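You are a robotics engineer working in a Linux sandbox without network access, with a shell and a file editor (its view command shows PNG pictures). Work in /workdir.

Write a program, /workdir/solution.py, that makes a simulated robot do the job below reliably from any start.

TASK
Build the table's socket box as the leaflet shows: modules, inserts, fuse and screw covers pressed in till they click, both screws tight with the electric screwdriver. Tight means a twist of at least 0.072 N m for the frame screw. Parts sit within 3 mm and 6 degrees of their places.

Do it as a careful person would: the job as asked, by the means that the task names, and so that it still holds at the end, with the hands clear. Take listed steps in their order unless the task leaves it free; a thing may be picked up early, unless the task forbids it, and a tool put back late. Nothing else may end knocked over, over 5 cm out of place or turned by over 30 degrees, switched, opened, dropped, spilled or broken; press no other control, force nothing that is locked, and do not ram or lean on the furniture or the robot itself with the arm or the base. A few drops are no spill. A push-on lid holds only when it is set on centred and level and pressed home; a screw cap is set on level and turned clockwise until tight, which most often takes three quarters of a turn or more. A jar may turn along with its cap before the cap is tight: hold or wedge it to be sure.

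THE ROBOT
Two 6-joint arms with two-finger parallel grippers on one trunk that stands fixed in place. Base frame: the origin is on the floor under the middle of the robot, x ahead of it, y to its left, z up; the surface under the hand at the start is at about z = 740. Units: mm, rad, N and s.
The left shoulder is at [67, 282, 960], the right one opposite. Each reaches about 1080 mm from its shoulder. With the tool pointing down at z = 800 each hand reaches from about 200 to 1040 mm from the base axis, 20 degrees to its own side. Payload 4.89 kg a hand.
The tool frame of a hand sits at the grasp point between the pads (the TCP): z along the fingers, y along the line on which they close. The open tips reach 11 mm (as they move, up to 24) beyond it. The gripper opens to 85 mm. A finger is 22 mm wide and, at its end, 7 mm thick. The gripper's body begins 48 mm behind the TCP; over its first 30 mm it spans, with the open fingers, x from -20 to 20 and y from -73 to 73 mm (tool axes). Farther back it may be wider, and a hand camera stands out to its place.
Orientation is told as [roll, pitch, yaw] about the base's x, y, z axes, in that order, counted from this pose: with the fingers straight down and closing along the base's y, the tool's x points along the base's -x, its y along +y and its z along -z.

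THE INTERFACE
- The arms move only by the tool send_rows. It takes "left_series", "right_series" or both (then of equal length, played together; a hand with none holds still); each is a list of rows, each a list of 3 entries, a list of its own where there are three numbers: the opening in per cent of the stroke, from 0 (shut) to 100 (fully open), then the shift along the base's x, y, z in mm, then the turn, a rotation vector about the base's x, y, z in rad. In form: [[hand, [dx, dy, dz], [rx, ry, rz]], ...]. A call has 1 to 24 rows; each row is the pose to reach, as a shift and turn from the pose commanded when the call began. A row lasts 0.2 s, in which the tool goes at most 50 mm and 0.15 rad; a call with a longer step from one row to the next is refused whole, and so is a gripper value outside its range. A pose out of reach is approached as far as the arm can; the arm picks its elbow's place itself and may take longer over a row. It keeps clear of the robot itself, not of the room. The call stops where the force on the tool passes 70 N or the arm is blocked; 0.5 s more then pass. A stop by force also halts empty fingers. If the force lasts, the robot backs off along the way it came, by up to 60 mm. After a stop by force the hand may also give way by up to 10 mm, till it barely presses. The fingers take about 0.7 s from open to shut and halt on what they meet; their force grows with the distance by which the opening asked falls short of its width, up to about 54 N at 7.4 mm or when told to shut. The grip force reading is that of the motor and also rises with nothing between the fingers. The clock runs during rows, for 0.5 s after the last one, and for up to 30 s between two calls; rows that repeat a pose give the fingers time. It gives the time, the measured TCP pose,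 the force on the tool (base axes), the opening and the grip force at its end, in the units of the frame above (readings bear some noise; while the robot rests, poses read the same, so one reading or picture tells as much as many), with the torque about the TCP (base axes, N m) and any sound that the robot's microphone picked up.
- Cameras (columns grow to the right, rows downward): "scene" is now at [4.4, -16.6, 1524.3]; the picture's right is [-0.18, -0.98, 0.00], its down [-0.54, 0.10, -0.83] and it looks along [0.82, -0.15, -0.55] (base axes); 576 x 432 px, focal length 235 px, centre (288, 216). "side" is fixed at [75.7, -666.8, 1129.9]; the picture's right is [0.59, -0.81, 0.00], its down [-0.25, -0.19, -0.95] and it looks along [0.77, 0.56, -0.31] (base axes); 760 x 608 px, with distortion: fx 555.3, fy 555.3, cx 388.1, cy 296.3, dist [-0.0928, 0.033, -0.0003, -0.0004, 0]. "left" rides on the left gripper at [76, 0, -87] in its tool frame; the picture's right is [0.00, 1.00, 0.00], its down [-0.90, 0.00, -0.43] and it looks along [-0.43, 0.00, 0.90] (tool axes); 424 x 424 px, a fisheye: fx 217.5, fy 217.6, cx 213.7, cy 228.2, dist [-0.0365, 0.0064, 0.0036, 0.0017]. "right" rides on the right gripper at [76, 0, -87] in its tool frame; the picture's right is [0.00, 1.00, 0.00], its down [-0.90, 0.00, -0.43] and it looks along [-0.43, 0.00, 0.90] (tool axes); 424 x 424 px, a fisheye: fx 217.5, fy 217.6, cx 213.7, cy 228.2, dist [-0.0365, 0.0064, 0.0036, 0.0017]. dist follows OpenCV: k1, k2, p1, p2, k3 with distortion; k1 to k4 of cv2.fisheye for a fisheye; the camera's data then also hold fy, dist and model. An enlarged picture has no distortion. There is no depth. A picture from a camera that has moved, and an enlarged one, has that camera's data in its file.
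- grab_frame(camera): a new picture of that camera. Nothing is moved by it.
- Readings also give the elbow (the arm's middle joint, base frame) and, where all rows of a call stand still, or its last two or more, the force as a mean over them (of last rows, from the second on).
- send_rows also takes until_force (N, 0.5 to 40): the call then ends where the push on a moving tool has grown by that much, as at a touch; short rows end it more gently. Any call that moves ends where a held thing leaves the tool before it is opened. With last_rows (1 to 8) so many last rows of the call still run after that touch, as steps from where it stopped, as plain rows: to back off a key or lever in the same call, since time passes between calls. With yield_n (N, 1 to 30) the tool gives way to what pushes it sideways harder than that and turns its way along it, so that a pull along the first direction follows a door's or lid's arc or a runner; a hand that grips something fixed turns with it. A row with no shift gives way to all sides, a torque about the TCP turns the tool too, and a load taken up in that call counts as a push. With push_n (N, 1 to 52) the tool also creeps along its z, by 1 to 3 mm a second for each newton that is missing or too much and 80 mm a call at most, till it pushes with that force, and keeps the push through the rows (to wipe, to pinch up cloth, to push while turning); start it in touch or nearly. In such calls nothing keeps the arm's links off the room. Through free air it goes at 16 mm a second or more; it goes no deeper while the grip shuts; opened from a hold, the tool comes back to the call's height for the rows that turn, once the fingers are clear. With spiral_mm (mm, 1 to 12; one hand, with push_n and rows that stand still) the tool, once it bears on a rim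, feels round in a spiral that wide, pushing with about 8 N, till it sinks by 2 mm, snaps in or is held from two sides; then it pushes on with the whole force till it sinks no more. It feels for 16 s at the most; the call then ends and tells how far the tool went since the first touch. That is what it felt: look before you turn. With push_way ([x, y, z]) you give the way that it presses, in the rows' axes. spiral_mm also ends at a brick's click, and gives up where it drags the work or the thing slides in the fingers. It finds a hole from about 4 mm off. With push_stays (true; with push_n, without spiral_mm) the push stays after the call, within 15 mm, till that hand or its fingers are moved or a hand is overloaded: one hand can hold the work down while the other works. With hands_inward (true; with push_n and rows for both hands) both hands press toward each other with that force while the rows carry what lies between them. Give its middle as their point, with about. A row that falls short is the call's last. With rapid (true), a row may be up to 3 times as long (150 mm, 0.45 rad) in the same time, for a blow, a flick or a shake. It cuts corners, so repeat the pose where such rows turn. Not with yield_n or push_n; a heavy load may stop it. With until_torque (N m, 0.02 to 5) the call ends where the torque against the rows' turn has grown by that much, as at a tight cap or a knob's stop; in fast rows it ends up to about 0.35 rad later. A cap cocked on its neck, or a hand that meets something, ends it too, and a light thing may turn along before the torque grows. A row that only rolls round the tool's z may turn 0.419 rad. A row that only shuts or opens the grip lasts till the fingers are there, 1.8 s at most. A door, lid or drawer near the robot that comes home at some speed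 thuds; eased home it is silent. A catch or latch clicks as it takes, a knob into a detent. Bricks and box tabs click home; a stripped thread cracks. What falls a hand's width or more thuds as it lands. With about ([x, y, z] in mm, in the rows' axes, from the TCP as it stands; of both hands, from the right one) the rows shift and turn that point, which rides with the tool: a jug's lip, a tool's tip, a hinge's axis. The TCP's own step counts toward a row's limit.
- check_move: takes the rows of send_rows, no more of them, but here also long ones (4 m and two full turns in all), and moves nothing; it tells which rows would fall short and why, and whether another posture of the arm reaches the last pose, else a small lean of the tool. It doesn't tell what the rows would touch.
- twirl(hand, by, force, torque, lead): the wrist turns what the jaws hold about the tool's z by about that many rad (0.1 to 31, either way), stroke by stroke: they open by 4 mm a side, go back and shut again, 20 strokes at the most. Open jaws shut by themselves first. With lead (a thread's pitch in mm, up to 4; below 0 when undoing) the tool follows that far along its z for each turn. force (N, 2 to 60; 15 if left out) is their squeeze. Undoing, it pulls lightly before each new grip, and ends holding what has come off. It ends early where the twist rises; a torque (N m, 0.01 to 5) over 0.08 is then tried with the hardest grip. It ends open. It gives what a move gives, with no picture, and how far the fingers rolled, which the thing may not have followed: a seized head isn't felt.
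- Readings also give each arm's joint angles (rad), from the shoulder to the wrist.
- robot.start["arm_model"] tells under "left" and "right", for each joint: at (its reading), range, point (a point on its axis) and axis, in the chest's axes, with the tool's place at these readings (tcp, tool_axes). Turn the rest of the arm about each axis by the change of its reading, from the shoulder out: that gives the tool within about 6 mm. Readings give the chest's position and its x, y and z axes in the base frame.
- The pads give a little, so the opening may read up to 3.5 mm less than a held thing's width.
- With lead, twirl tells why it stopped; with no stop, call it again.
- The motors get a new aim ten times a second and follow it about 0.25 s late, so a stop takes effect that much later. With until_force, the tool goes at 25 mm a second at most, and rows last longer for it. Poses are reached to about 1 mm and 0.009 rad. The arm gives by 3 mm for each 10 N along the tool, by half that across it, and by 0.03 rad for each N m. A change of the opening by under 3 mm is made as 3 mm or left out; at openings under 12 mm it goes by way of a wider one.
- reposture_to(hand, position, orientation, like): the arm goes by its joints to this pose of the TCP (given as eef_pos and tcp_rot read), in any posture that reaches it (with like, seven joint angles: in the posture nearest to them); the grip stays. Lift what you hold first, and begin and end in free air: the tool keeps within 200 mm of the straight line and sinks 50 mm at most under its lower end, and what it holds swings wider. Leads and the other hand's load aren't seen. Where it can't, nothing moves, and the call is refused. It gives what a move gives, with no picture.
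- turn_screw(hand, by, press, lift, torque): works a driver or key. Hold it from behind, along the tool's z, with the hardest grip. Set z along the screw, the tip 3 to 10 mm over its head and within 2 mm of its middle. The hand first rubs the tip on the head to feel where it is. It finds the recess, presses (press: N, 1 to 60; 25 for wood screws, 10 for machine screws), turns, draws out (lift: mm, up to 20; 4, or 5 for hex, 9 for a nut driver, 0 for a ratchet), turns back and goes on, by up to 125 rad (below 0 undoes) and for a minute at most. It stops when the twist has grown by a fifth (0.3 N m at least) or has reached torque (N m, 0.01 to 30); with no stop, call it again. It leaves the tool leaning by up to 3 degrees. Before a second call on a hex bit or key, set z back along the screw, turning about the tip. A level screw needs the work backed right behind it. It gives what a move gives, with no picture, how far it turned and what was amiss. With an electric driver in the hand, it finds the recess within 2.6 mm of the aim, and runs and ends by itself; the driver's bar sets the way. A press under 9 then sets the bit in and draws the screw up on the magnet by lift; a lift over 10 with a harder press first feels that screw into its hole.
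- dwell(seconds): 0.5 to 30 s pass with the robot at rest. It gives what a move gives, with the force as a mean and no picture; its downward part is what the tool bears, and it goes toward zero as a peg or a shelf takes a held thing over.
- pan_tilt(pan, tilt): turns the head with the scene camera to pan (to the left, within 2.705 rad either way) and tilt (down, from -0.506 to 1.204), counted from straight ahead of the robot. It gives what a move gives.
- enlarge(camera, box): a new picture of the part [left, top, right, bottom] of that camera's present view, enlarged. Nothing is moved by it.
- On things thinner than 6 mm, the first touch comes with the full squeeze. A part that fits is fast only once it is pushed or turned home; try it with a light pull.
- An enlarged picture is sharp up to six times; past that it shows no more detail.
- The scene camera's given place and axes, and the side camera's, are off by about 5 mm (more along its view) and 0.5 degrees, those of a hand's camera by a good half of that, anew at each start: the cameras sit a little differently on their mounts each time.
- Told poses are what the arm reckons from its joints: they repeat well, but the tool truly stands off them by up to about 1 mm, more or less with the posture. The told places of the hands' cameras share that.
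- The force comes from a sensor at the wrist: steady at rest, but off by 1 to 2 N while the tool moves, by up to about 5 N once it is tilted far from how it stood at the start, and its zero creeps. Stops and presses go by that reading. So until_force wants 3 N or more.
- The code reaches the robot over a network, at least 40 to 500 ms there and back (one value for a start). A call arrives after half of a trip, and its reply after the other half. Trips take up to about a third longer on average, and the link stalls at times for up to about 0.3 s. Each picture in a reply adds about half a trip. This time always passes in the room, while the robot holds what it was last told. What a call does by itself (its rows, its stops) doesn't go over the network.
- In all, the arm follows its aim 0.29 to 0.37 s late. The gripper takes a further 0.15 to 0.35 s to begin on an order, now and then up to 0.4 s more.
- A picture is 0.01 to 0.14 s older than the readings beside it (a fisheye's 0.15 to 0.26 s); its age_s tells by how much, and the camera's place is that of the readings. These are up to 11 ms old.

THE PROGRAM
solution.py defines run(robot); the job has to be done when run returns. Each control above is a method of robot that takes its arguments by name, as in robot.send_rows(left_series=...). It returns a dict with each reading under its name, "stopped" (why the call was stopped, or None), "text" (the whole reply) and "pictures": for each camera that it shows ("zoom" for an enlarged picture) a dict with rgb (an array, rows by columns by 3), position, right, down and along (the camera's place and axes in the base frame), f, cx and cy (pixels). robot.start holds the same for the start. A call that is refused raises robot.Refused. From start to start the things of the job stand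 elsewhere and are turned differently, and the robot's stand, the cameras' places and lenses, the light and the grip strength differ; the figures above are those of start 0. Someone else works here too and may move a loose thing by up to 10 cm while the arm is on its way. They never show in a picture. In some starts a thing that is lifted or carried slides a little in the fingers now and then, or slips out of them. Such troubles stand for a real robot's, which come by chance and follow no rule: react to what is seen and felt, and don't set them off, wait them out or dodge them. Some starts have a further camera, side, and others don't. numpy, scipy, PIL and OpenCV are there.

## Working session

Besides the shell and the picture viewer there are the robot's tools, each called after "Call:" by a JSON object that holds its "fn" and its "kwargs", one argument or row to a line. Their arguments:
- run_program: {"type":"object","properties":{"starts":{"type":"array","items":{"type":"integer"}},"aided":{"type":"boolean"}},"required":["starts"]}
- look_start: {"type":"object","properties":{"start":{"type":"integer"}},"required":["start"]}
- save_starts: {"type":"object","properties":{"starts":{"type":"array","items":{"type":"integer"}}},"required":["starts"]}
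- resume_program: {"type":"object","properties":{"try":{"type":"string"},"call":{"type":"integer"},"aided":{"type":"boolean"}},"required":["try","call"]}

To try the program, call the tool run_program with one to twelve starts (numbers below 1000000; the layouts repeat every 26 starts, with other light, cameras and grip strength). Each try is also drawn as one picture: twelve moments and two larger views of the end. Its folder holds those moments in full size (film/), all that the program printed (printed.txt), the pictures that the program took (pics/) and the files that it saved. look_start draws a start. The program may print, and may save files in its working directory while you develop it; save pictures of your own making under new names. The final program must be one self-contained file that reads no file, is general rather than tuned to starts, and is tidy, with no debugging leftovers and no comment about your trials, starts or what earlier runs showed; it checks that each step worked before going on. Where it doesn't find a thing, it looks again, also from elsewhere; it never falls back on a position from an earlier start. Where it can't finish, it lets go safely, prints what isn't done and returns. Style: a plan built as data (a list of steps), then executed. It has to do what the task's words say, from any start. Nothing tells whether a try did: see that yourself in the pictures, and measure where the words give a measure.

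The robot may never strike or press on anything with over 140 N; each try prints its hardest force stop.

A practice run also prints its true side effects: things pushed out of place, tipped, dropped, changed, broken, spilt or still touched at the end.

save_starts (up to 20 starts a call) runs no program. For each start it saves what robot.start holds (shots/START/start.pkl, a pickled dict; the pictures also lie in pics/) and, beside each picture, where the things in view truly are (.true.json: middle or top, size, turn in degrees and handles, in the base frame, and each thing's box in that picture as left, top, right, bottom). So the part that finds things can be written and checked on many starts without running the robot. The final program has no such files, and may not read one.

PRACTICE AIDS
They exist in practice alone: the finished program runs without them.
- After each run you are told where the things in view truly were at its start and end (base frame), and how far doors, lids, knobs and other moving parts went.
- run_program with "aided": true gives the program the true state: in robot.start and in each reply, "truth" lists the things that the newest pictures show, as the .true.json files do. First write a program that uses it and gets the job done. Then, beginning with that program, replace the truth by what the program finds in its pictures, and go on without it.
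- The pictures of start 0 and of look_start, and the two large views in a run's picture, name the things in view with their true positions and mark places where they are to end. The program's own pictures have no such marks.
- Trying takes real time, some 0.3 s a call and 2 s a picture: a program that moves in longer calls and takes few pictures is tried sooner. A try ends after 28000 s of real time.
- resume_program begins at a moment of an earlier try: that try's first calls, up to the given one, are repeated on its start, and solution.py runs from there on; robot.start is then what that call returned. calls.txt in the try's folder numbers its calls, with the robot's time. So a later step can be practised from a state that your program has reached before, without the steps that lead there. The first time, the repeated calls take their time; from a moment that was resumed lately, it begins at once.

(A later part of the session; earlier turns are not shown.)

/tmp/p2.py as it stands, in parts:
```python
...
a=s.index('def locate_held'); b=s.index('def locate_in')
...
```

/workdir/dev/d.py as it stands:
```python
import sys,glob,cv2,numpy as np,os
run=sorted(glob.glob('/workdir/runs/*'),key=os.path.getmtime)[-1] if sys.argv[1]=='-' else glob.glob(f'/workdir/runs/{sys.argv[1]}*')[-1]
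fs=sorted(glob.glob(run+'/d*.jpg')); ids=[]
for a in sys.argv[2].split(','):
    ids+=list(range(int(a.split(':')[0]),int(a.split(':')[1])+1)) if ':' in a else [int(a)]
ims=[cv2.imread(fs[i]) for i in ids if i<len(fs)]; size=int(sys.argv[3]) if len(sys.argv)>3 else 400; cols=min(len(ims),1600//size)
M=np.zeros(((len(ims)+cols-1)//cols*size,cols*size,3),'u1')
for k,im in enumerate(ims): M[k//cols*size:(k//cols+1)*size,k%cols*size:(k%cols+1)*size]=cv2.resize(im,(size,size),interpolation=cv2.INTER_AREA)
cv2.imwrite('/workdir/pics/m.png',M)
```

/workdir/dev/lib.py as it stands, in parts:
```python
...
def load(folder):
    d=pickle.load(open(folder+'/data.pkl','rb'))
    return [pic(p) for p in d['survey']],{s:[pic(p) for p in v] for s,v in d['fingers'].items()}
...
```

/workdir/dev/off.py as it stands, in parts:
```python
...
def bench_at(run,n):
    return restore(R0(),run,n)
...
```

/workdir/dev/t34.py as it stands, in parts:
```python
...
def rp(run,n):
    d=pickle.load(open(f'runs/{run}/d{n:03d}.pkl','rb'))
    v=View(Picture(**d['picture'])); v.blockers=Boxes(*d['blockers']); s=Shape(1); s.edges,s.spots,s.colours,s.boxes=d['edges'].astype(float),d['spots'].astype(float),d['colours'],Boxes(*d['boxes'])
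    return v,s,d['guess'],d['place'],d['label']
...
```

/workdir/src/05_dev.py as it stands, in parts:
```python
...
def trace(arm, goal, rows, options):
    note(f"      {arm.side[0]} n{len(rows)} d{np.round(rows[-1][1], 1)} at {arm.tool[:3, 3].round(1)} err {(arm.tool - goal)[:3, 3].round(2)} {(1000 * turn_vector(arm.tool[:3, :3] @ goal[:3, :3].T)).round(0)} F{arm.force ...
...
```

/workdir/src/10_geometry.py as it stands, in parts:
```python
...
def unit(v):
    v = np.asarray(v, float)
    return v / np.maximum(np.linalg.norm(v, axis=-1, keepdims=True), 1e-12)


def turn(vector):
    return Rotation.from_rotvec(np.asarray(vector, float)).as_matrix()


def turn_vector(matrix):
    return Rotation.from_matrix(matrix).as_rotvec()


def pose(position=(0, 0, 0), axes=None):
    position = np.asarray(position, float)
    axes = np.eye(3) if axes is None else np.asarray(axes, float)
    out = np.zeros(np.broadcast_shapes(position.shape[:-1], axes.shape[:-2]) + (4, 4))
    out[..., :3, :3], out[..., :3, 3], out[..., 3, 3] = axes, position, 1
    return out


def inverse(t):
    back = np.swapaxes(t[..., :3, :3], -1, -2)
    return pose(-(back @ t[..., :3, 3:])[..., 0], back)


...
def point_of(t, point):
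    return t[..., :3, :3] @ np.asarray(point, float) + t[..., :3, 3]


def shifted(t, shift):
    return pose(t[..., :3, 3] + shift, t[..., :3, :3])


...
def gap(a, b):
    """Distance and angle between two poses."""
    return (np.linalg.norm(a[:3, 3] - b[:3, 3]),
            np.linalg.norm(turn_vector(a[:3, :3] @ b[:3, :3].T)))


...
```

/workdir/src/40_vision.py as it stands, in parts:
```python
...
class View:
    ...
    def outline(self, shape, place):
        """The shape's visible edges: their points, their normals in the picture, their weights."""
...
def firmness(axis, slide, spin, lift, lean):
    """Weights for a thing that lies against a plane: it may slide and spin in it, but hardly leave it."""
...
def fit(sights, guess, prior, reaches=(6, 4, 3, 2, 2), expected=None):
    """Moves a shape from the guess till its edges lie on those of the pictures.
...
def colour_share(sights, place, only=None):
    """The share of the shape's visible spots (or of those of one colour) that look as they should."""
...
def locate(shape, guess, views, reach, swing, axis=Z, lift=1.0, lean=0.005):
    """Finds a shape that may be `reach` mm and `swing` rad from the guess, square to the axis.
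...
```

```bash
cd /workdir; grep -v '^      ' runs/059_start40/trace.txt | sed -n '/8 fit carrier the beige/,$p' | cut -c1-170; echo; grep -v '^      ' runs/059_start42/trace.txt | grep -v 'draw\|take:\|line up' | sed -n '/16 put in the screw 2/,$p' | cut -c1-170 | head -60
```

```text
ck 287 8 fit carrier the beige carrier
  #43 inspect beige carrier 0.15 lead -1.0 [  5.  -14.9  -0.1] 
  #44 round beige carrier 0.18 lead 0.2 [ 31.3 -39.1   0.8] true-est [  1.9 -20.   -0.8] tilt 0/90
found beige carrier 0.85 [798. 307. 761.]
  #48 inspect beige carrier 0.91 lead 5.0 [-0.5  0.1 -1.3] true-est [0.7 0.  1.3] tilt 0/0
  #49 round beige carrier 0.85 lead 5.0 [-0.2  0.  -0.8] true-est [0.4 0.2 0.8] tilt 0/0
  #53 inspect purple insert 0.90 lead 5.0 [-0.2 -0.3 -0.2] true-est [-0.1  0.2 -0.3] tilt 90/90
purple insert: r w17 15>15 c4.2 via [654.   8.] z0
  #54 confirm purple insert 0.86 [0.9 0.8 1.2]
  take: touched None floor 7.3 force [ 0. -0.  1.]
  take: width 16.8 force [-0. -0.  1.] seat [ 0.  -0.1 -0. ]
  #55 held 0.60 [-0.3 -0.   0.8] -0.0 true-est [ 0.3  0.7 -0.4] tilt 90/90
  set down True 0.5
  #56 inspect purple insert 0.93 lead 5.0 [-0.4  0.4 -0.1] true-est [-0.1  1.1 -0.4] tilt 90/90
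purple insert: l w17 60>-30 c2.4
  #57 confirm purple insert 0.73 [ 1.1  6.2 -0.2]
  take: touched -0.4 floor 0.6 force [-1.  2. -0.]
  take: width 16.8 force [-1.  2. -0.] seat [-0.1 -0.6 -0.8]
  #58 held 0.80 [-3.7  0.2 -1.7] 0.0 true-est [-0.6 -2.7  3. ] tilt 1/0
  #59 confirm beige carrier 0.78 [ 0.2  0.2 -1.2]
  line up [-0.44 -2.39 -4.19] 0.007
  #60 held 0.77 [-0.4  0.  -0.1] 0.0 true-est [-0.9 -2.7  2.7] tilt 0/0
  #61 confirm beige carrier 0.70 [-0.   0.2 -0.9]
  line up [ 0.2  -0.42 -0.29] 0.006
  in: touched True sunk 1.7 of 8.3 force [-1.  1.  0.] 
  push 1: sunk 1.6 moved [ 0.5 -0.2  0. ]  
  push 1: sunk 45.5 moved [ -2.9  -0.2 -43.4] it sank and bears again, or is 
ck 456 end

ck 631 16 put in the screw 2
  #117 inspect screw 2 0.53 lead 0.4 [ 2.5  1.  -0.1] 
  #118 round screw 2 0.61 lead 3.5 [2.7 0.2 0.2] 
screw 2: r w9 -9>-9 c3.9 via [ 718. -440.] z0
  #122 confirm screw 2 0.54 [-1.2  1.4  0.1]
  #123 held 0.44 [-3.4 -0.  -1.6] 0.0 
  set down True 0.8
  #124 inspect screw 2 0.56 lead 1.8 [-1.6  0.6 -0. ] 
  #125 round screw 2 0.56 lead 2.5 [-1.3 -0.  -0. ] 
screw 2: r w9 51>-30 c2.0
  #129 confirm screw 2 0.60 [-0.1  0.4 -0.1]
  #130 held 0.66 [ 0.2 -0.1  0.7] -0.0 
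  #131 confirm housing 0.62 [-1.5 -0.2 -0.9]
  base 0.57 [-0.1  0.1  0. ]
  #132 held 0.71 [-0.1  0.  -0. ] -0.0 
  #133 confirm housing 0.56 [-2.8 -0.8  0.5]
  base 0.64 [ 0.2 -0.   0.1]
  #134 held 0.71 [-0.  0.  0.] -0.0 
  #135 confirm housing 0.58 [-0.1 -0.1  0.4]
  base 0.67 [-0.2 -0.   0. ]
  in: touched True sunk 2.1 of 6.0 force [-0.  1.  1.] 
ck 702 17 tighten the screw 1
driver: r w42 -15>-15 c0.5
  #136 confirm driver 0.90 [ 0.5  0.9 -0.5]
  bit height 3.4
  #137 head housing 0.76 [-13.2   1.6  -0. ]
  #138 head driver 0.79 [-4.2 -1.3 -0. ] [ -2.   0. -13.]
  tighten nudge [0. 0.] at [-2.3 -0.7] depth 1.9 height -0.1 heard: click [-2.5  0.  10.1]
ck 729 18 tighten the screw 2
  bit height -0.7
  #139 head housing 0.80 [-13.    2.5   0. ]
  #140 head driver 0.86 [ 1.1 -1.  -0. ] [ -4.   1. -11.]
  tighten nudge [0. 0.] at [-1.  -2.3] depth 7.9 height -0.9  [-0.5 -0.5 -1.2]
  tighten nudge [4. 1.] at [5.3 1.7] depth 7.9 height -0.9  [-0.2  0.7 -0.8]
  tighten nudge [-1.  3.] at [-0.4  0.2] depth 12.4 height -5.4  [ 1.2 -1.7 -1.6]
  tighten nudge [-6.  1.] at [-5.7  0.4] depth 7.9 height -0.9  [-0.2  0.2 -1.1]
  tighten nudge [ 4.5 -4. ] at [ 4.8 -2.3] depth 7.8 height -0.8  [-0.1  0.5 -1. ]
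  tighten nudge [-2.   5.5] at [-2.3  4.7] depth 7.9 height -0.9  [-0.6  0.6 -0.7]
  tighten nudge [-6.5 -5. ] at [-6.3 -3.5] depth 7.8 height -0.8  [ 0.1  0.2 -0.6]
  tighten nudge [3. 7.] at [3.3 6.6] depth 7.9 height -0.9  [-0.5  0.9 -0.4]
  tighten nudge [10.  -0.5] at [10.1 -1. ] depth 7.8 height -0.8  [-0.2  0.2 -0.4]
  tighten nudge [ 1.5 -7.5] at [ 1.4 -7.7] depth 7.8 height -0.8  [-0.3  0.4 -0.7]
  tighten nudge [-8.5  4.5] at [-8.9  5. ] depth 7.9 height -0.9  [-0.1  0.  -1. ]
  tighten nudge [9. 5.] at [8.8 3.6] depth 7.9 height -0.9  [ 0.7  0.2 -1.1]
  tighten nudge [ 8.5 -7. ] at [ 8.2 -6.5] depth 7.8 height -0.8  [-0.3  0.2 -0.2]
  tighten nudge [-4. -8.] at [-5.  -7.2] depth 7.9 height -0.9  [-0.7  0.1 -1.2]
  bit height -1.5
  #141 head stand 0.87 [-11.5   1.1  -0. ]
  #142 head driver 0.65 [ 1.5 -1.2 -0. ] [-5.  2. 11.]
  in: touched True sunk 64.6 of 67.3 force [-0. -0. -0.] 
driver: r w42 15>15 c0.6
  #143 confirm driver 0.93 [ 3.7  0.8 -0.3]
  bit height 1.1
  #144 head housing 0.79 [-13.8   0.9   0. ]
  #145 head driver 0.84 [-3.3 -2.9  0. ] [-18.   5.   2.]
  tighten nudge [0. 0.] at [-0.6 -0.9] depth 8.2 height -1.2  [-0.5  0.4 -1.1]
  tighten nudge [5.  0.5] at [5.7 1.1] depth 8.0 height -1.0  [-0.2  0.2 -0.8]
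  tighten nudge [-6.   0.5] at [-6.2  0.2] depth 8.1 height -1.1  [ 0.   0.6 -0.2]
  tighten nudge [0.5 4.5] at [0.8 5. ] depth 8.1 height -1.1  [-0.9 -0.6 -0.2]
  tighten nudge [ 4.  -4.5] at [ 4.  -5.1] depth 7.9 height -0.9  [-0.3  0.2  0.2]
```

```bash
cd /workdir; python3 dev/d.py 059_start40 56,57,58,60,61 400; cp pics/m.png pics/m1.png; python3 dev/d.py 059_start42 122,123,129,130,131,134,135,139 400; sed -n '/#135 confirm/,/^ck 702/p' runs/059_start42/trace.txt | cut -c1-200; sed -n '/#61 confirm/,$p' runs/059_start40/trace.txt | cut -c1-250 | head -20
```

```text
  #135 confirm housing 0.58 [-0.1 -0.1  0.4]
  base 0.67 [-0.2 -0.   0. ]
  line up [-0.83 -0.52  0.12] 0.005
      r n2 d[-0.4 -0.2 -0. ] at [ 833.6 -268.6  831.1] err [-0.35 -0.28 -0.06] [-2. -4.  3.] F[0. 1. 1.] w8.8   
      r n9 d[  0.   0. -12.] at [ 834.1 -268.2  822.9] err [0.21 0.17 3.75] [-1. -8.  1.] F[-0.  1.  1.] w8.8 {'until_force': 4.0} stopped in row 9 (right hand): the force on the tool changed by as mu
  in: touched True sunk 2.1 of 6.0 force [-0.  1.  1.] 
      r n1 d[0. 0. 0.] at [ 834.1 -268.2  822.9] err [0. 0. 0.] [-0. -0.  0.] F[-0.  1.  1.] w17.3   
      r n4 d[ 0.   0.  23.4] at [ 834.  -268.   846.1] err [-0.1   0.2  -0.17] [-0. -0.  0.] F[-0.  1.  0.] w17.3   
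ck 702 17 tighten the screw 1
  #61 confirm beige carrier 0.70 [-0.   0.2 -0.9]
  line up [ 0.2  -0.42 -0.29] 0.006
      l n2 d[-0.1 -0.3 -0.1] at [787.9 281.2 824.2] err [-0.15  0.38  0.18] [ 2.  5. -3.] F[-1.  2. -1.] w16.8   
      l n11 d[  0.    0.  -14.5] at [788.2 281.  816.3] err [0.18 0.12 6.75] [ 2.  4. -3.] F[-1.  1.  0.] w16.8 {'until_force': 4.0} stopped in row 9 (left hand): the force on the tool changed by as much as was asked; the commanded pose now lies on t
  in: touched True sunk 1.7 of 8.3 force [-1.  1.  0.] 
      l n5 d[0. 0. 0.] at [788.7 280.8 816.3] err [ 0.5 -0.2  0. ] [ 1. -9.  2.] F[-2.  2.  7.] w16.8 {'push_n': 8, 'push_way': [0, 0, -1]}  
  push 1: sunk 1.6 moved [ 0.5 -0.2  0. ]  
      l n5 d[0. 0. 0.] at [785.8 280.6 772.9] err [ -2.9  -0.2 -43.4] [-39. -26.  -9.] F[-1.  1.  0.] w16.8 {'push_n': 8, 'push_way': [0, 0, -1], 'spiral_mm': 3} stopped in row 5 (left hand): it sank and bears again, or is held from two sides; the co
  push 1: sunk 45.5 moved [ -2.9  -0.2 -43.4] it sank and bears again, or is 
      l n1 d[0. 0. 0.] at [785.9 280.6 772.9] err [0.1 0.  0. ] [-0. -0.  0.] F[-1.  1. -1.] w24.3   
      l n5 d[ 0.   0.  30.3] at [785.9 280.3 803.2] err [ 0.05 -0.3  -0.04] [-0. -0.  0.] F[-1.  1. -1.] w24.3   
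      l n15 d[-325.9  169.5  246.8] at [ 460.3  450.1 1049.5] err [ 0.3  0.1 -0.5] [-3.  2.  0.] F[-0.  0. -1.] w24.3   
      l n1 d[0. 0. 0.] at [ 460.4  450.1 1049.5] err [ 0.32  0.08 -0.38] [-2.  3.  0.] F[-0. -0. -1.] w0.0   
      r n2 d[0. 0. 0.] at [ 459.4 -449.9 1050. ] err [-0.5  0.1  0. ] [2. 0. 3.] F[ 0.  0. -0.] w24.3   
      l n2 d[0. 0. 0.] at [ 460.4  450.1 1049.5] err [ 0.26  0.06 -0.3 ] [-2.  3.  0.] F[ 0. -0. -0.] w0.0   
      r n1 d[0. 0. 0.] at [ 459.4 -449.9 1050. ] err [-0.42  0.08  0.  ] [2. 0. 3.] F[ 0.  0. -0.] w85.1   
      r n8 d[280.3 -10.  -15. ] at [ 739.5 -460.  1034.2] err [-0.5  0.  -0.8] [ 2. -2.  5.] F[0. 0. 0.] w85.1   
      r n6 d[1.00e-01 2.08e+02 1.00e-01] at [ 739.9 -251.7 1034.8] err [-0.1  0.3 -0.2] [0. 0. 5.] F[ 0.  0. -0.] w85.1   
      r n6 d[  0. 208.   0.] at [ 739.6  -44.1 1034.6] err [-0.4 -0.1 -0.4] [0. 0. 5.] F[-0.  0.  0.] w85.1   
      r n5 d[1.301e+02 0.000e+00 1.000e-01] at [ 869.8  -43.9 1034.9] err [-0.2  0.1 -0.1] [ 2. -0. -2.] F[-1.  0. -0.] w85.1   
```

View /workdir/pics/m1.png

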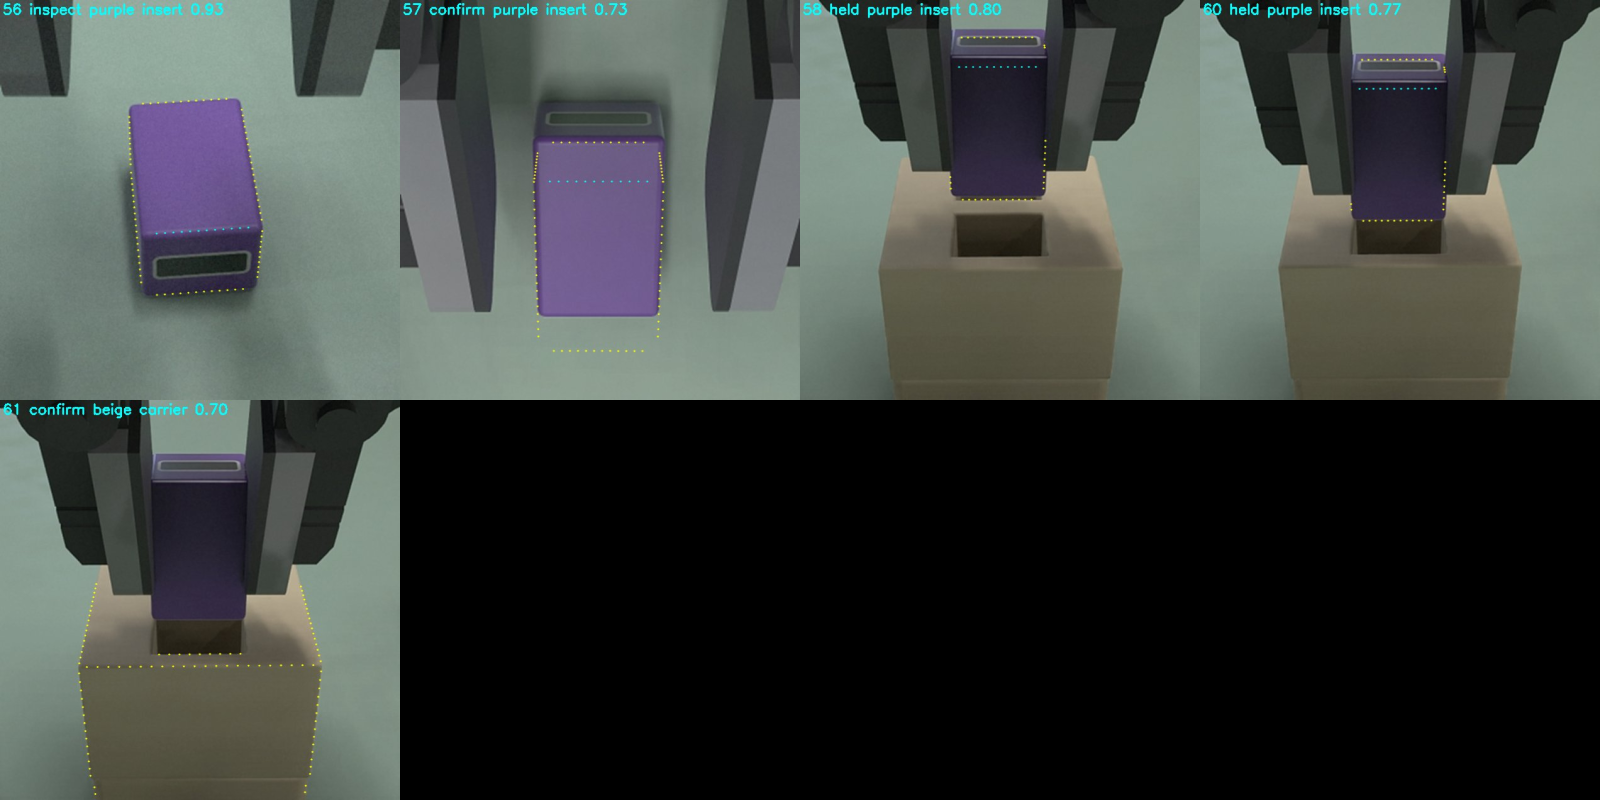

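View /workdir/pics/m.png

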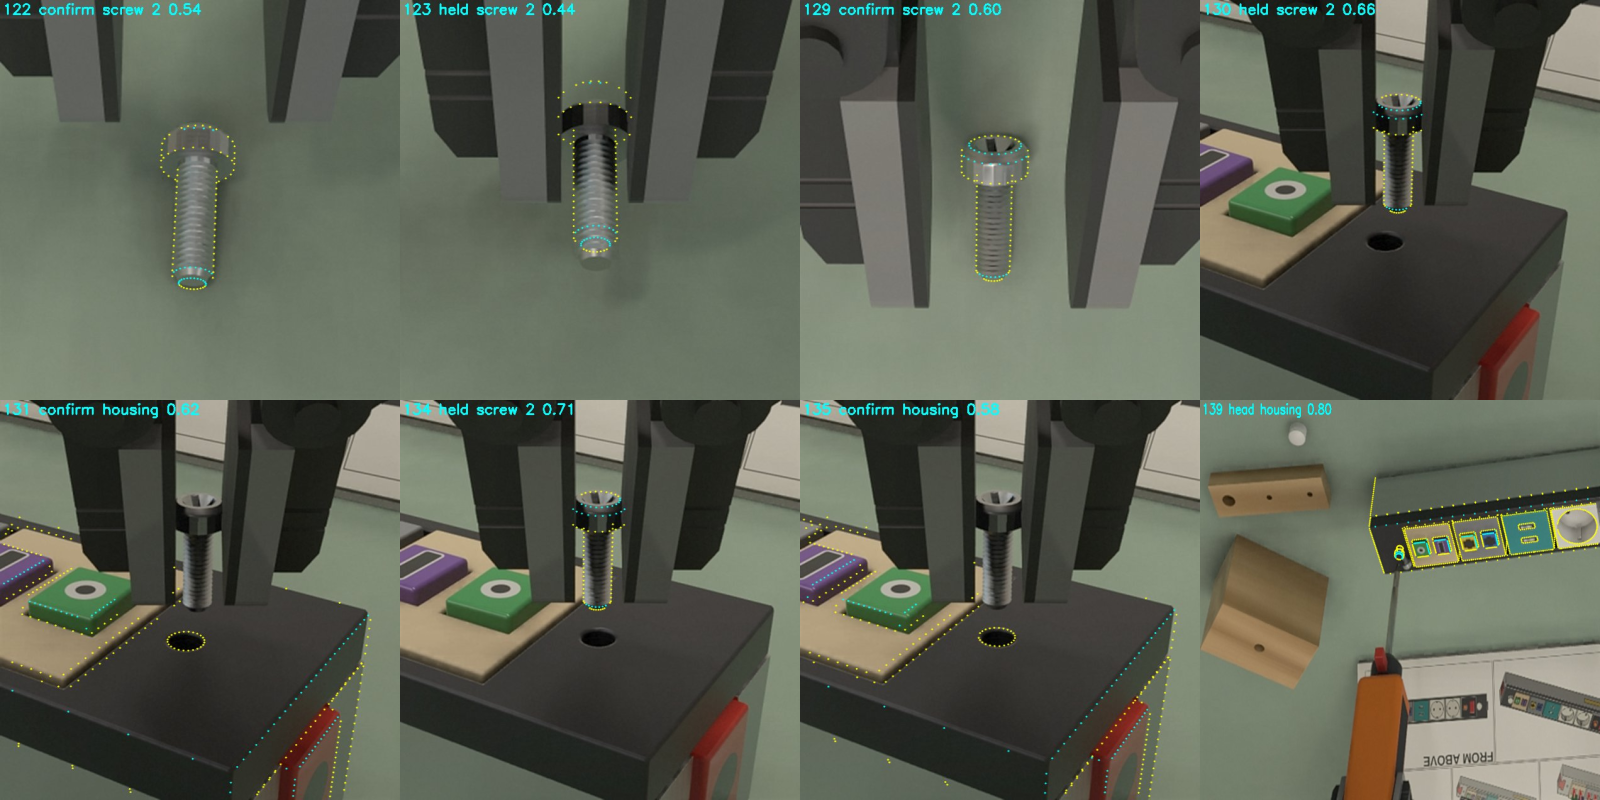

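```bash
cd /workdir; cat dev/t34.py | head -30; cat > /tmp/t.py <<'EOF'
__name__='x'
exec(open('/workdir/dev/t34.py').read())
exec(open('/workdir/dev/off.py').read())
v,s,g,p,l=rp('059_start40',57)
for reach,sw in ((5,0.1),(1.5,0.03),(2.5,0.05),(20,0.3)):
    q,sc=locate(s,g,[v],reach,sw); print(reach,(q-g)[:3,3].round(1),round(sc,2),round(colour_share([(v,s)],q),2))
for n in (631,702):
    b=bench_at('059_start42',n); h=b['housing'].place; print(n,h[:3,3].round(1),np.degrees(Rotation.from_matrix(h[:3,:3]).as_euler('xyz')).round(2), b['frame'].seat[:3,3].round(1))
for n in (131,133,135):
    v,s,g,p,l=rp('059_start42',n); print(n,g[:3,3].round(1),p[:3,3].round(1),np.degrees(Rotation.from_matrix(p[:3,:3]).as_euler('xyz')).round(2), point_of(p,(155,0,31)).round(1))
    for d in (0,2,4):
        gg=shifted(p,d*unit(point_of(p,(155,0,31))-v.picture.eye)); q,sup=fit([(v,s)],gg,firmness(Z,3,3/100,3,0.002)); print('  ',d,round(sup,2),point_of(q,(155,0,31)).round(1))
print(point_of(pose((843,-102,760),turn(np.radians(-86.4)*Z)),(155,0,31)))
print({s:(a.camera_fix[:3,3].round(1),(1000*turn_vector(a.camera_fix[:3,:3])).round()) for s,a in b.arms.items()})
EOF
python3 /tmp/t.py
```

```text
exec(open('/workdir/dev/lib.py').read())
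import re
def rp(run,n):
    d=pickle.load(open(f'runs/{run}/d{n:03d}.pkl','rb'))
    v=View(Picture(**d['picture'])); v.blockers=Boxes(*d['blockers']); s=Shape(1); s.edges,s.spots,s.colours,s.boxes=d['edges'].astype(float),d['spots'].astype(float),d['colours'],Boxes(*d['boxes'])
    return v,s,d['guess'],d['place'],d['label']
if __name__=='__main__':
    ims=[]
    for run,n in [('047_start2',45),('047_start3',36),('047_start3',63),('047_start3',108),('047_start11',28),('047_start11',86),('047_start10',65),('047_start10',44)]:
        v,s,g,p,l=rp(run,n)
        im=draw(v,s,g,k=2,col=(255,0,0),gamma=0.75); im=draw(v,s,p,im,k=2)
        c=np.int32(v.picture.project(g[:3,3])*2); r=200
        im=cv2.copyMakeBorder(im,r,r,r,r,0)[c[1]:c[1]+2*r,c[0]:c[0]+2*r]
        ims.append(im)
    sheet(ims,4,rot=True)
5 [ 1.1  6.2 -0.2] 0.73 0.96
1.5 [ 0.1  0.8 -0.1] 0.75 0.71
2.5 [ 0.1  0.8 -0.2] 0.75 0.71
20 [ 1.1  6.2 -0.2] 0.74 0.96
631 [ 843.1 -102.7  758.6] [ -0.    -0.11 -85.91] [ 0.   0.4 25.4]
702 [ 839.  -103.7  760.4] [ -0.03   0.01 -86.3 ] [-0.   0.3 25.5]
131 [ 843.1 -102.7  760. ] [ 841.6 -102.9  759.1] [  0.    -0.04 -86.66] [ 850.6 -257.7  790.2]
   0 0.65 [ 852.4 -256.9  788.9]
   2 0.65 [ 852.4 -256.9  788.9]
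   4 0.65 [ 852.4 -256.9  788.9]
133 [ 841.6 -102.9  760. ] [ 838.8 -103.8  760.5] [ -0.04   0.02 -86.3 ] [ 848.8 -258.4  791.4]
   0 0.52 [ 848.8 -258.5  791.5]
   2 0.67 [ 852.3 -257.1  788.9]
   4 0.67 [ 852.3 -257.1  788.9]
135 [ 838.8 -103.8  760. ] [ 838.7 -103.8  760.4] [ -0.03   0.01 -86.3 ] [ 848.7 -258.5  791.4]
   0 0.52 [ 848.6 -258.5  791.4]
   2 0.67 [ 852.3 -257.1  788.8]
   4 0.67 [ 852.3 -257.1  788.8]
[ 852.73 -256.69  791.  ]
{'right': (array([ 2.9, -2.8, -4.8]), array([-3., -2., -1.])), 'left': (array([-0.6,  1.3,  0.5]), array([2., 1., 2.]))}
```

```bash
cd /workdir; ls runs/059_start42 | grep -v '^d[0-9]\|^ck'; cat > dev/t61.py <<'EOF'
__name__='x'
exec(open('/workdir/dev/t34.py').read())
E=[]
for f in sorted(glob.glob('runs/05[89]_start*/trace.txt'))[int(sys.argv[1])::2]:
    run=f.split('/')[1]
    for m in re.finditer(r'#(\d+) confirm housing (\S+)',open(f).read()):
        v,s,g,p,l=rp(run,int(m.group(1)))
        pts=v.outline(s,p)[0]; mid=pts.mean(0); los=unit(mid-v.picture.eye); size=np.linalg.norm(np.cross(pts-mid,Z),axis=1).mean()*1.3
        loc=point_of(inverse(p),mid); out=[]
        for lift in (1,2):
          for d in (0,-2.5,2.5):
            q,sup=fit([(v,s)],shifted(p,d*los),firmness(Z,3,3/size,lift,0.6/s.size),expected=pose([*p[:2,3],g[2,3]],p[:3,:3]))
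            out.append((lift,d,sup,point_of(q,loc)))
        E.append((run,int(m.group(1)),float(m.group(2)),loc,p,g,los,out))
pickle.dump(E,open(f'/tmp/hs{sys.argv[1]}.pkl','wb'))
EOF
(python3 dev/t61.py 0 & python3 dev/t61.py 1; wait); cat > /tmp/t.py <<'EOF'
exec(open('/workdir/dev/lib.py').read())
E=pickle.load(open('/tmp/hs0.pkl','rb'))+pickle.load(open('/tmp/hs1.pkl','rb'))
print(len(E))
R=[]
for e in E:
    run,n,sc,loc,p,g,los,out=e
    near=sorted([x for x in E if x[0]==run and x is not e],key=lambda x:abs(x[1]-n))[:8]
    ref=np.median([point_of(x[4],loc) for x in near],0)
    row=[np.linalg.norm((point_of(p,loc)-ref)[:2])]
    for lift in (1,2):
        o=[x for x in out if x[0]==lift]; b=max(o,key=lambda x:x[2]+0.02*(x[1]==0)); row.append(np.linalg.norm((b[3]-ref)[:2]))
        if lift==1 and b[1] and np.linalg.norm(b[3]-o[0][3])>0.8: print(run,n,sc,round(o[0][2],2),round(b[2],2),(b[3]-o[0][3]).round(1),np.round(row,1),'los z',los[2].round(2))
    R.append(row)
R=np.array(R); R=R[R[:,0]<10]; print(R.mean(0),(R>2).sum(0),(R>3).sum(0))
EOF
python3 /tmp/t.py
```

```text
calls.txt
film
film.png
pics
printed.txt
solution.py
trace.txt
627
058_start30 93 0.92 0.86 0.91 [-0.1  0.2  0.9] [0.5 0.4] los z -1.0
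059_start42 63 0.71 0.69 0.78 [ 0.1  0.9 -1.7] [0.7 0.7] los z -0.66
059_start42 65 0.68 0.66 0.79 [ 0.1  0.8 -1.6] [0.8 0.6] los z -0.65
059_start42 133 0.56 0.51 0.67 [ 3.5  1.3 -2.5] [4.1 0.7] los z -0.52
059_start42 135 0.58 0.53 0.67 [ 3.5  1.4 -2.5] [4.3 0.7] los z -0.52
059_start43 149 0.76 0.66 0.73 [-0.1  0.5 -1.6] [1.6 1.4] los z -1.0
059_start47 162 0.76 0.74 0.79 [-0.1  0.5 -1.9] [1.  0.9] los z -1.0
[0.71 0.7  0.7 ] [25 20 19] [6 4 4]
```

```bash
cd /workdir; cat > /tmp/t.py <<'EOF'
__name__='x'
exec(open('/workdir/dev/t34.py').read())
tot=0
for f in sorted(glob.glob('runs/05[1289]_start*/trace.txt')):
    run=f.split('/')[1]; true={}
    for l in open(f):
        m=re.match(r'  #(\d+) (inspect|round) (.*?) \d\.\d\d lead .*?(true-est \[(.*?)\].*)?$',l)
        if m: true[m.group(3)]=np.array(m.group(5).split(),float) if m.group(5) else None
        m=re.match(r'  #(\d+) confirm (.*?) (\d\.\d\d) \[(.*?)\]',l)
        if m and m.group(2) not in('housing','driver','frame'):
            tot+=1
            d=np.array(m.group(4).split(),float)
            if 3.2<np.linalg.norm(d)<12:
                v,s,g,p,_=rp(run,int(m.group(1))); q,sc=locate(s,g,[v],1.5,0.03)
                if gap(p,q)[0]>1: print(run,m.group(1),m.group(2),m.group(3),d,'tight',round(sc,2),(q-g)[:3,3].round(1),'true',true.get(m.group(2)))
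print(tot)
EOF
python3 /tmp/t.py; grep -v '^      ' runs/059_start43/trace.txt | sed -n '/21 fit in the cover/,$p' | cut -c1-150;  grep -v '^      ' runs/059_start34/trace.txt | sed -n '/19 put in the driver/,/^ck.*20 fit/p' | cut -c1-150
```

```text
051_start4 2 inlet 0.20 [-1.9 -5.9 -0. ] tight 0.18 [0.9 0.2 0. ] true [-0.  -0.4  1.3]
051_start5 2 inlet 0.05 [-2.8 -7.  -0. ] tight 0.07 [-0.1 -1.6 -0. ] true [ 0.4 -0.2  0.5]
051_start7 57 blue insert 0.41 [ 1.3 -4.8 -0. ] tight 0.76 [ 0.  -0.9  0.1] true [ 0.4 -0.1 -0.5]
051_start7 59 blue insert 0.35 [ 0.4 -3.6 -0.2] tight 0.76 [ 0.8 -0.7 -0.3] true [ 0.7 -0.1 -0.1]
051_start7 61 blue insert 0.34 [ 0.4 -3.8 -0.1] tight 0.75 [ 0.3 -0.9 -0. ] true [ 0.6 -0.1 -0.3]
051_start7 63 blue insert 0.44 [ 1.5 -4.7 -0. ] tight 0.76 [ 0.6 -0.6 -0.2] true [ 0.6 -0.1 -0.7]
051_start8 2 inlet 0.12 [-6.1  3.   0. ] tight 0.14 [ 1.8 -1.5 -0. ] true [-0.5  0.1  0.9]
052_start18 118 screw 1 0.22 [ 3.2  5.4 -0. ] tight 0.15 [ 1.3  1.4 -0. ] true [-0.2 -1.  -0.8]
058_start28 72 blue insert 0.19 [-4.8  1.7 -0. ] tight 0.15 [-2.   1.2 -0. ] true [0.7 0.8 0.1]
058_start30 61 purple insert 0.77 [-0.2 -4.5  0.5] tight 0.77 [0.3 1.  0.5] true [ 0.2  0.7 -0.1]
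058_start33 32 blue insert 0.74 [-4.7  3.1  0.2] tight 0.75 [-0.3 -0.1  0.1] true [-0.1 -0.3 -0.7]
059_start31 16 mains 1 0.12 [ 3.7 -4.1  0.1] tight 0.12 [-1.1 -0.5  0.3] true [ 0.7 -0.9  0.9]
059_start32 31 blue insert 0.78 [-5.3  1.9  0.2] tight 0.83 [-0.2  0.4 -0.2] true [ 0.9 -0.2 -0.6]
059_start34 46 blue insert 0.74 [ 0.8 -5.6 -0.2] tight 0.78 [-0.8 -0.6 -0.1] true [-0.9  0.8 -0.4]
059_start40 57 purple insert 0.73 [ 1.1  6.2 -0.2] tight 0.75 [ 0.1  0.8 -0.1] true [-0.1  1.1 -0.4]
059_start46 94 purple insert 0.84 [-0.9 -4.6 -1.3] tight 0.58 [-0.3 -0.1 -0. ] true [-0.1 -3.3  2.9]
059_start47 38 grey carrier 0.77 [ 0.6 -2.5 -2.2] tight 0.78 [ 1.7 -2.  -2.3] true [ 1.3 -2.6  0.8]
059_start47 141 screw 2 0.60 [0.8 3.4 0.2] tight 0.45 [-0.5  1.7 -0. ] true [-0.1  1.1 -0.8]
1301
ck 852 21 fit in the cover 2
  #142 inspect cover 2 0.98 lead 10.0 [ 1.6 -1.3 -0.8] 
  #143 round cover 2 0.93 lead 0.7 [ 1.6 -0.5 -1.1] 
cover 2: l w16 30>30 c1.4
  #147 confirm cover 2 0.98 [ 1.1 -0.5  1.2]
  take: touched 0.7 floor 3.0 force [-0.  0.  1.]
  take: width 15.6 force [-0.  0. -0.] seat [ 0.1 -0.2  0.2]
  #148 held 0.92 [ 0.1 -0.2  0.1] -0.0 
  #149 confirm housing 0.76 [ 1.7  0.4 -0.8]
  base 0.96 [-0.9  0.   0. ]
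  line up [-0.04  1.31  0.18] 0.005
  in: touched True sunk 0.5 of 4.0 force [0. 1. 1.] 
  push 1: sunk 0.6 moved [ 0.5  0.1 -0.1]  
  push 2: sunk 0.4 moved [-2.4  0.1  0.2] it sank and bears again, or is 
  #150 held 0.82 [-0.1  0.   0.1] -0.0 
  set down True 1.3
  #151 inspect cover 2 0.98 lead 10.0 [-0.3 -0.2  0.7] 
  #152 round cover 2 0.93 lead 0.7 [0.3 0.2 0.4] 
cover 2: l w16 0>0 c0.5
  #156 confirm cover 2 0.89 [-0.2 -0.3  0.6]
  take: touched 0.1 floor 4.5 force [-1. -0.  1.]
  take: width 16.0 force [-1. -0.  0.] seat [ 0.1  0.8 -0.4]
  #157 held 0.71 [-0.  -0.1 -0.1] -0.0 true-est [  0.5  -1.1 -20.9] tilt 0/0
  #158 confirm housing 0.79 [ 1.2 -0.  -0.7]
  base 0.77 [-0.1  0.   0. ]
  line up [ 0.44 -0.03 -0.54] 0.007
  in: touched True sunk -1.0 of 5.4 force [-1. -0.  1.] 
  push 0: sunk 1.7 moved [ 0.   0.1 -2.7]  
  push 1: sunk 1.8 moved [ 0.3  0.2 -0.1]  
  press left lean 0: first 2.0, at 20 N 0.5 [-6.  0. 19.] heard: snap
ck 970 end
ck 905 19 put in the driver
  bit height -0.5
  #145 head stand 0.75 [ 16.2 -13.   -0. ]
  #146 head driver 0.62 [7.  1.7 0. ] [-4.  2.  7.]
  in: touched True sunk 0.2 of 67.3 force [ 0.  0. -2.] 
  push 1: sunk 0.1 moved [0.3 0.4 0. ]  
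  push 2: sunk 0.1 moved [-2.4  0.6  0. ]  
  bit height -0.2
  #147 head stand 0.74 [ 16.1 -13.   -0. ]
  #148 head driver 0.62 [-0.4 -0.1  0. ] [-4.  1.  3.]
  in: touched True sunk 0.3 of 67.4 force [-0. -0. -2.] 
  push 1: sunk 0.2 moved [0.  0.9 0.1]  
  push 2: sunk 0.4 moved [-2.6  0.1 -0.2]  
  bit height -0.1
  #149 head stand 0.75 [ 16.2 -13.1  -0. ]
  #150 head driver 0.63 [ 0.2  0.2 -0. ] [  3.  -1. -28.]
  in: touched True sunk 0.6 of 67.3 force [-0. -0. -2.] 
  push 1: sunk 0.5 moved [0.4 0.3 0. ]  
  push 2: sunk 0.5 moved [-2.8  0.   0. ]  
  bit height -0.1
  #151 head stand 0.75 [ 16.1 -13.2  -0. ]
  #152 head driver 0.62 [ 0.  -0.2  0. ] [-5.  2.  9.]
  in: touched True sunk 0.5 of 67.2 force [ 0. -0. -2.] 
  push 1: sunk 0.5 moved [0.4 0.3 0. ]  
  push 2: sunk 0.3 moved [-3.   0.3  0.1]  
  bit height 0.2
  #153 head stand 0.74 [ 16.1 -13.2  -0. ]
  #154 head driver 0.62 [-0.7  0.6  0. ] [-4.  1.  2.]
  in: touched True sunk 0.4 of 67.4 force [ 0.  0. -1.] 
  push 1: sunk 0.2 moved [-0.2  0.3  0.1]  
  push 2: sunk 0.3 moved [-2.9  0.3 -0.2]  
  bit height -0.1
  #155 head stand 0.75 [ 16.1 -13.3  -0. ]
  #156 head driver 0.63 [ 0.7 -0.1  0. ] [-4.  2.  4.]
  in: touched True sunk 0.5 of 67.1 force [ 0.  0. -1.] 
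  push 1: sunk 0.4 moved [-0.5  0.3  0. ]  
  push 2: sunk 0.3 moved [-2.8 -0.4  0. ]  
  bit height 0.0
  #157 head stand 0.75 [ 16.  -13.3  -0. ]
  #158 head driver 0.60 [ 0.6 -0.2  0. ] [-4.  1.  1.]
  in: touched True sunk 0.4 of 67.4 force [ 0.  0. -2.] 
  push 1: sunk 0.4 moved [0.2 0.5 0. ]  
  push 2: sunk 0.4 moved [-2.3 -0.1 -0.1]  
  bit height 0.1
  #159 head stand 0.73 [ 16.  -13.4  -0. ]
  #160 head driver 0.61 [-0.8  0.5  0. ] [-4.  1.  4.]
  in: touched True sunk 0.2 of 67.2 force [ 0.  1. -2.] 
  push 1: sunk 0.0 moved [0.2 0.2 0.1]  
  push 1: sunk 64.0 moved [  3.2  -2.8 -64. ]  it sank and bears again, or i 
ck 1036 20 fit in the cover 1
```

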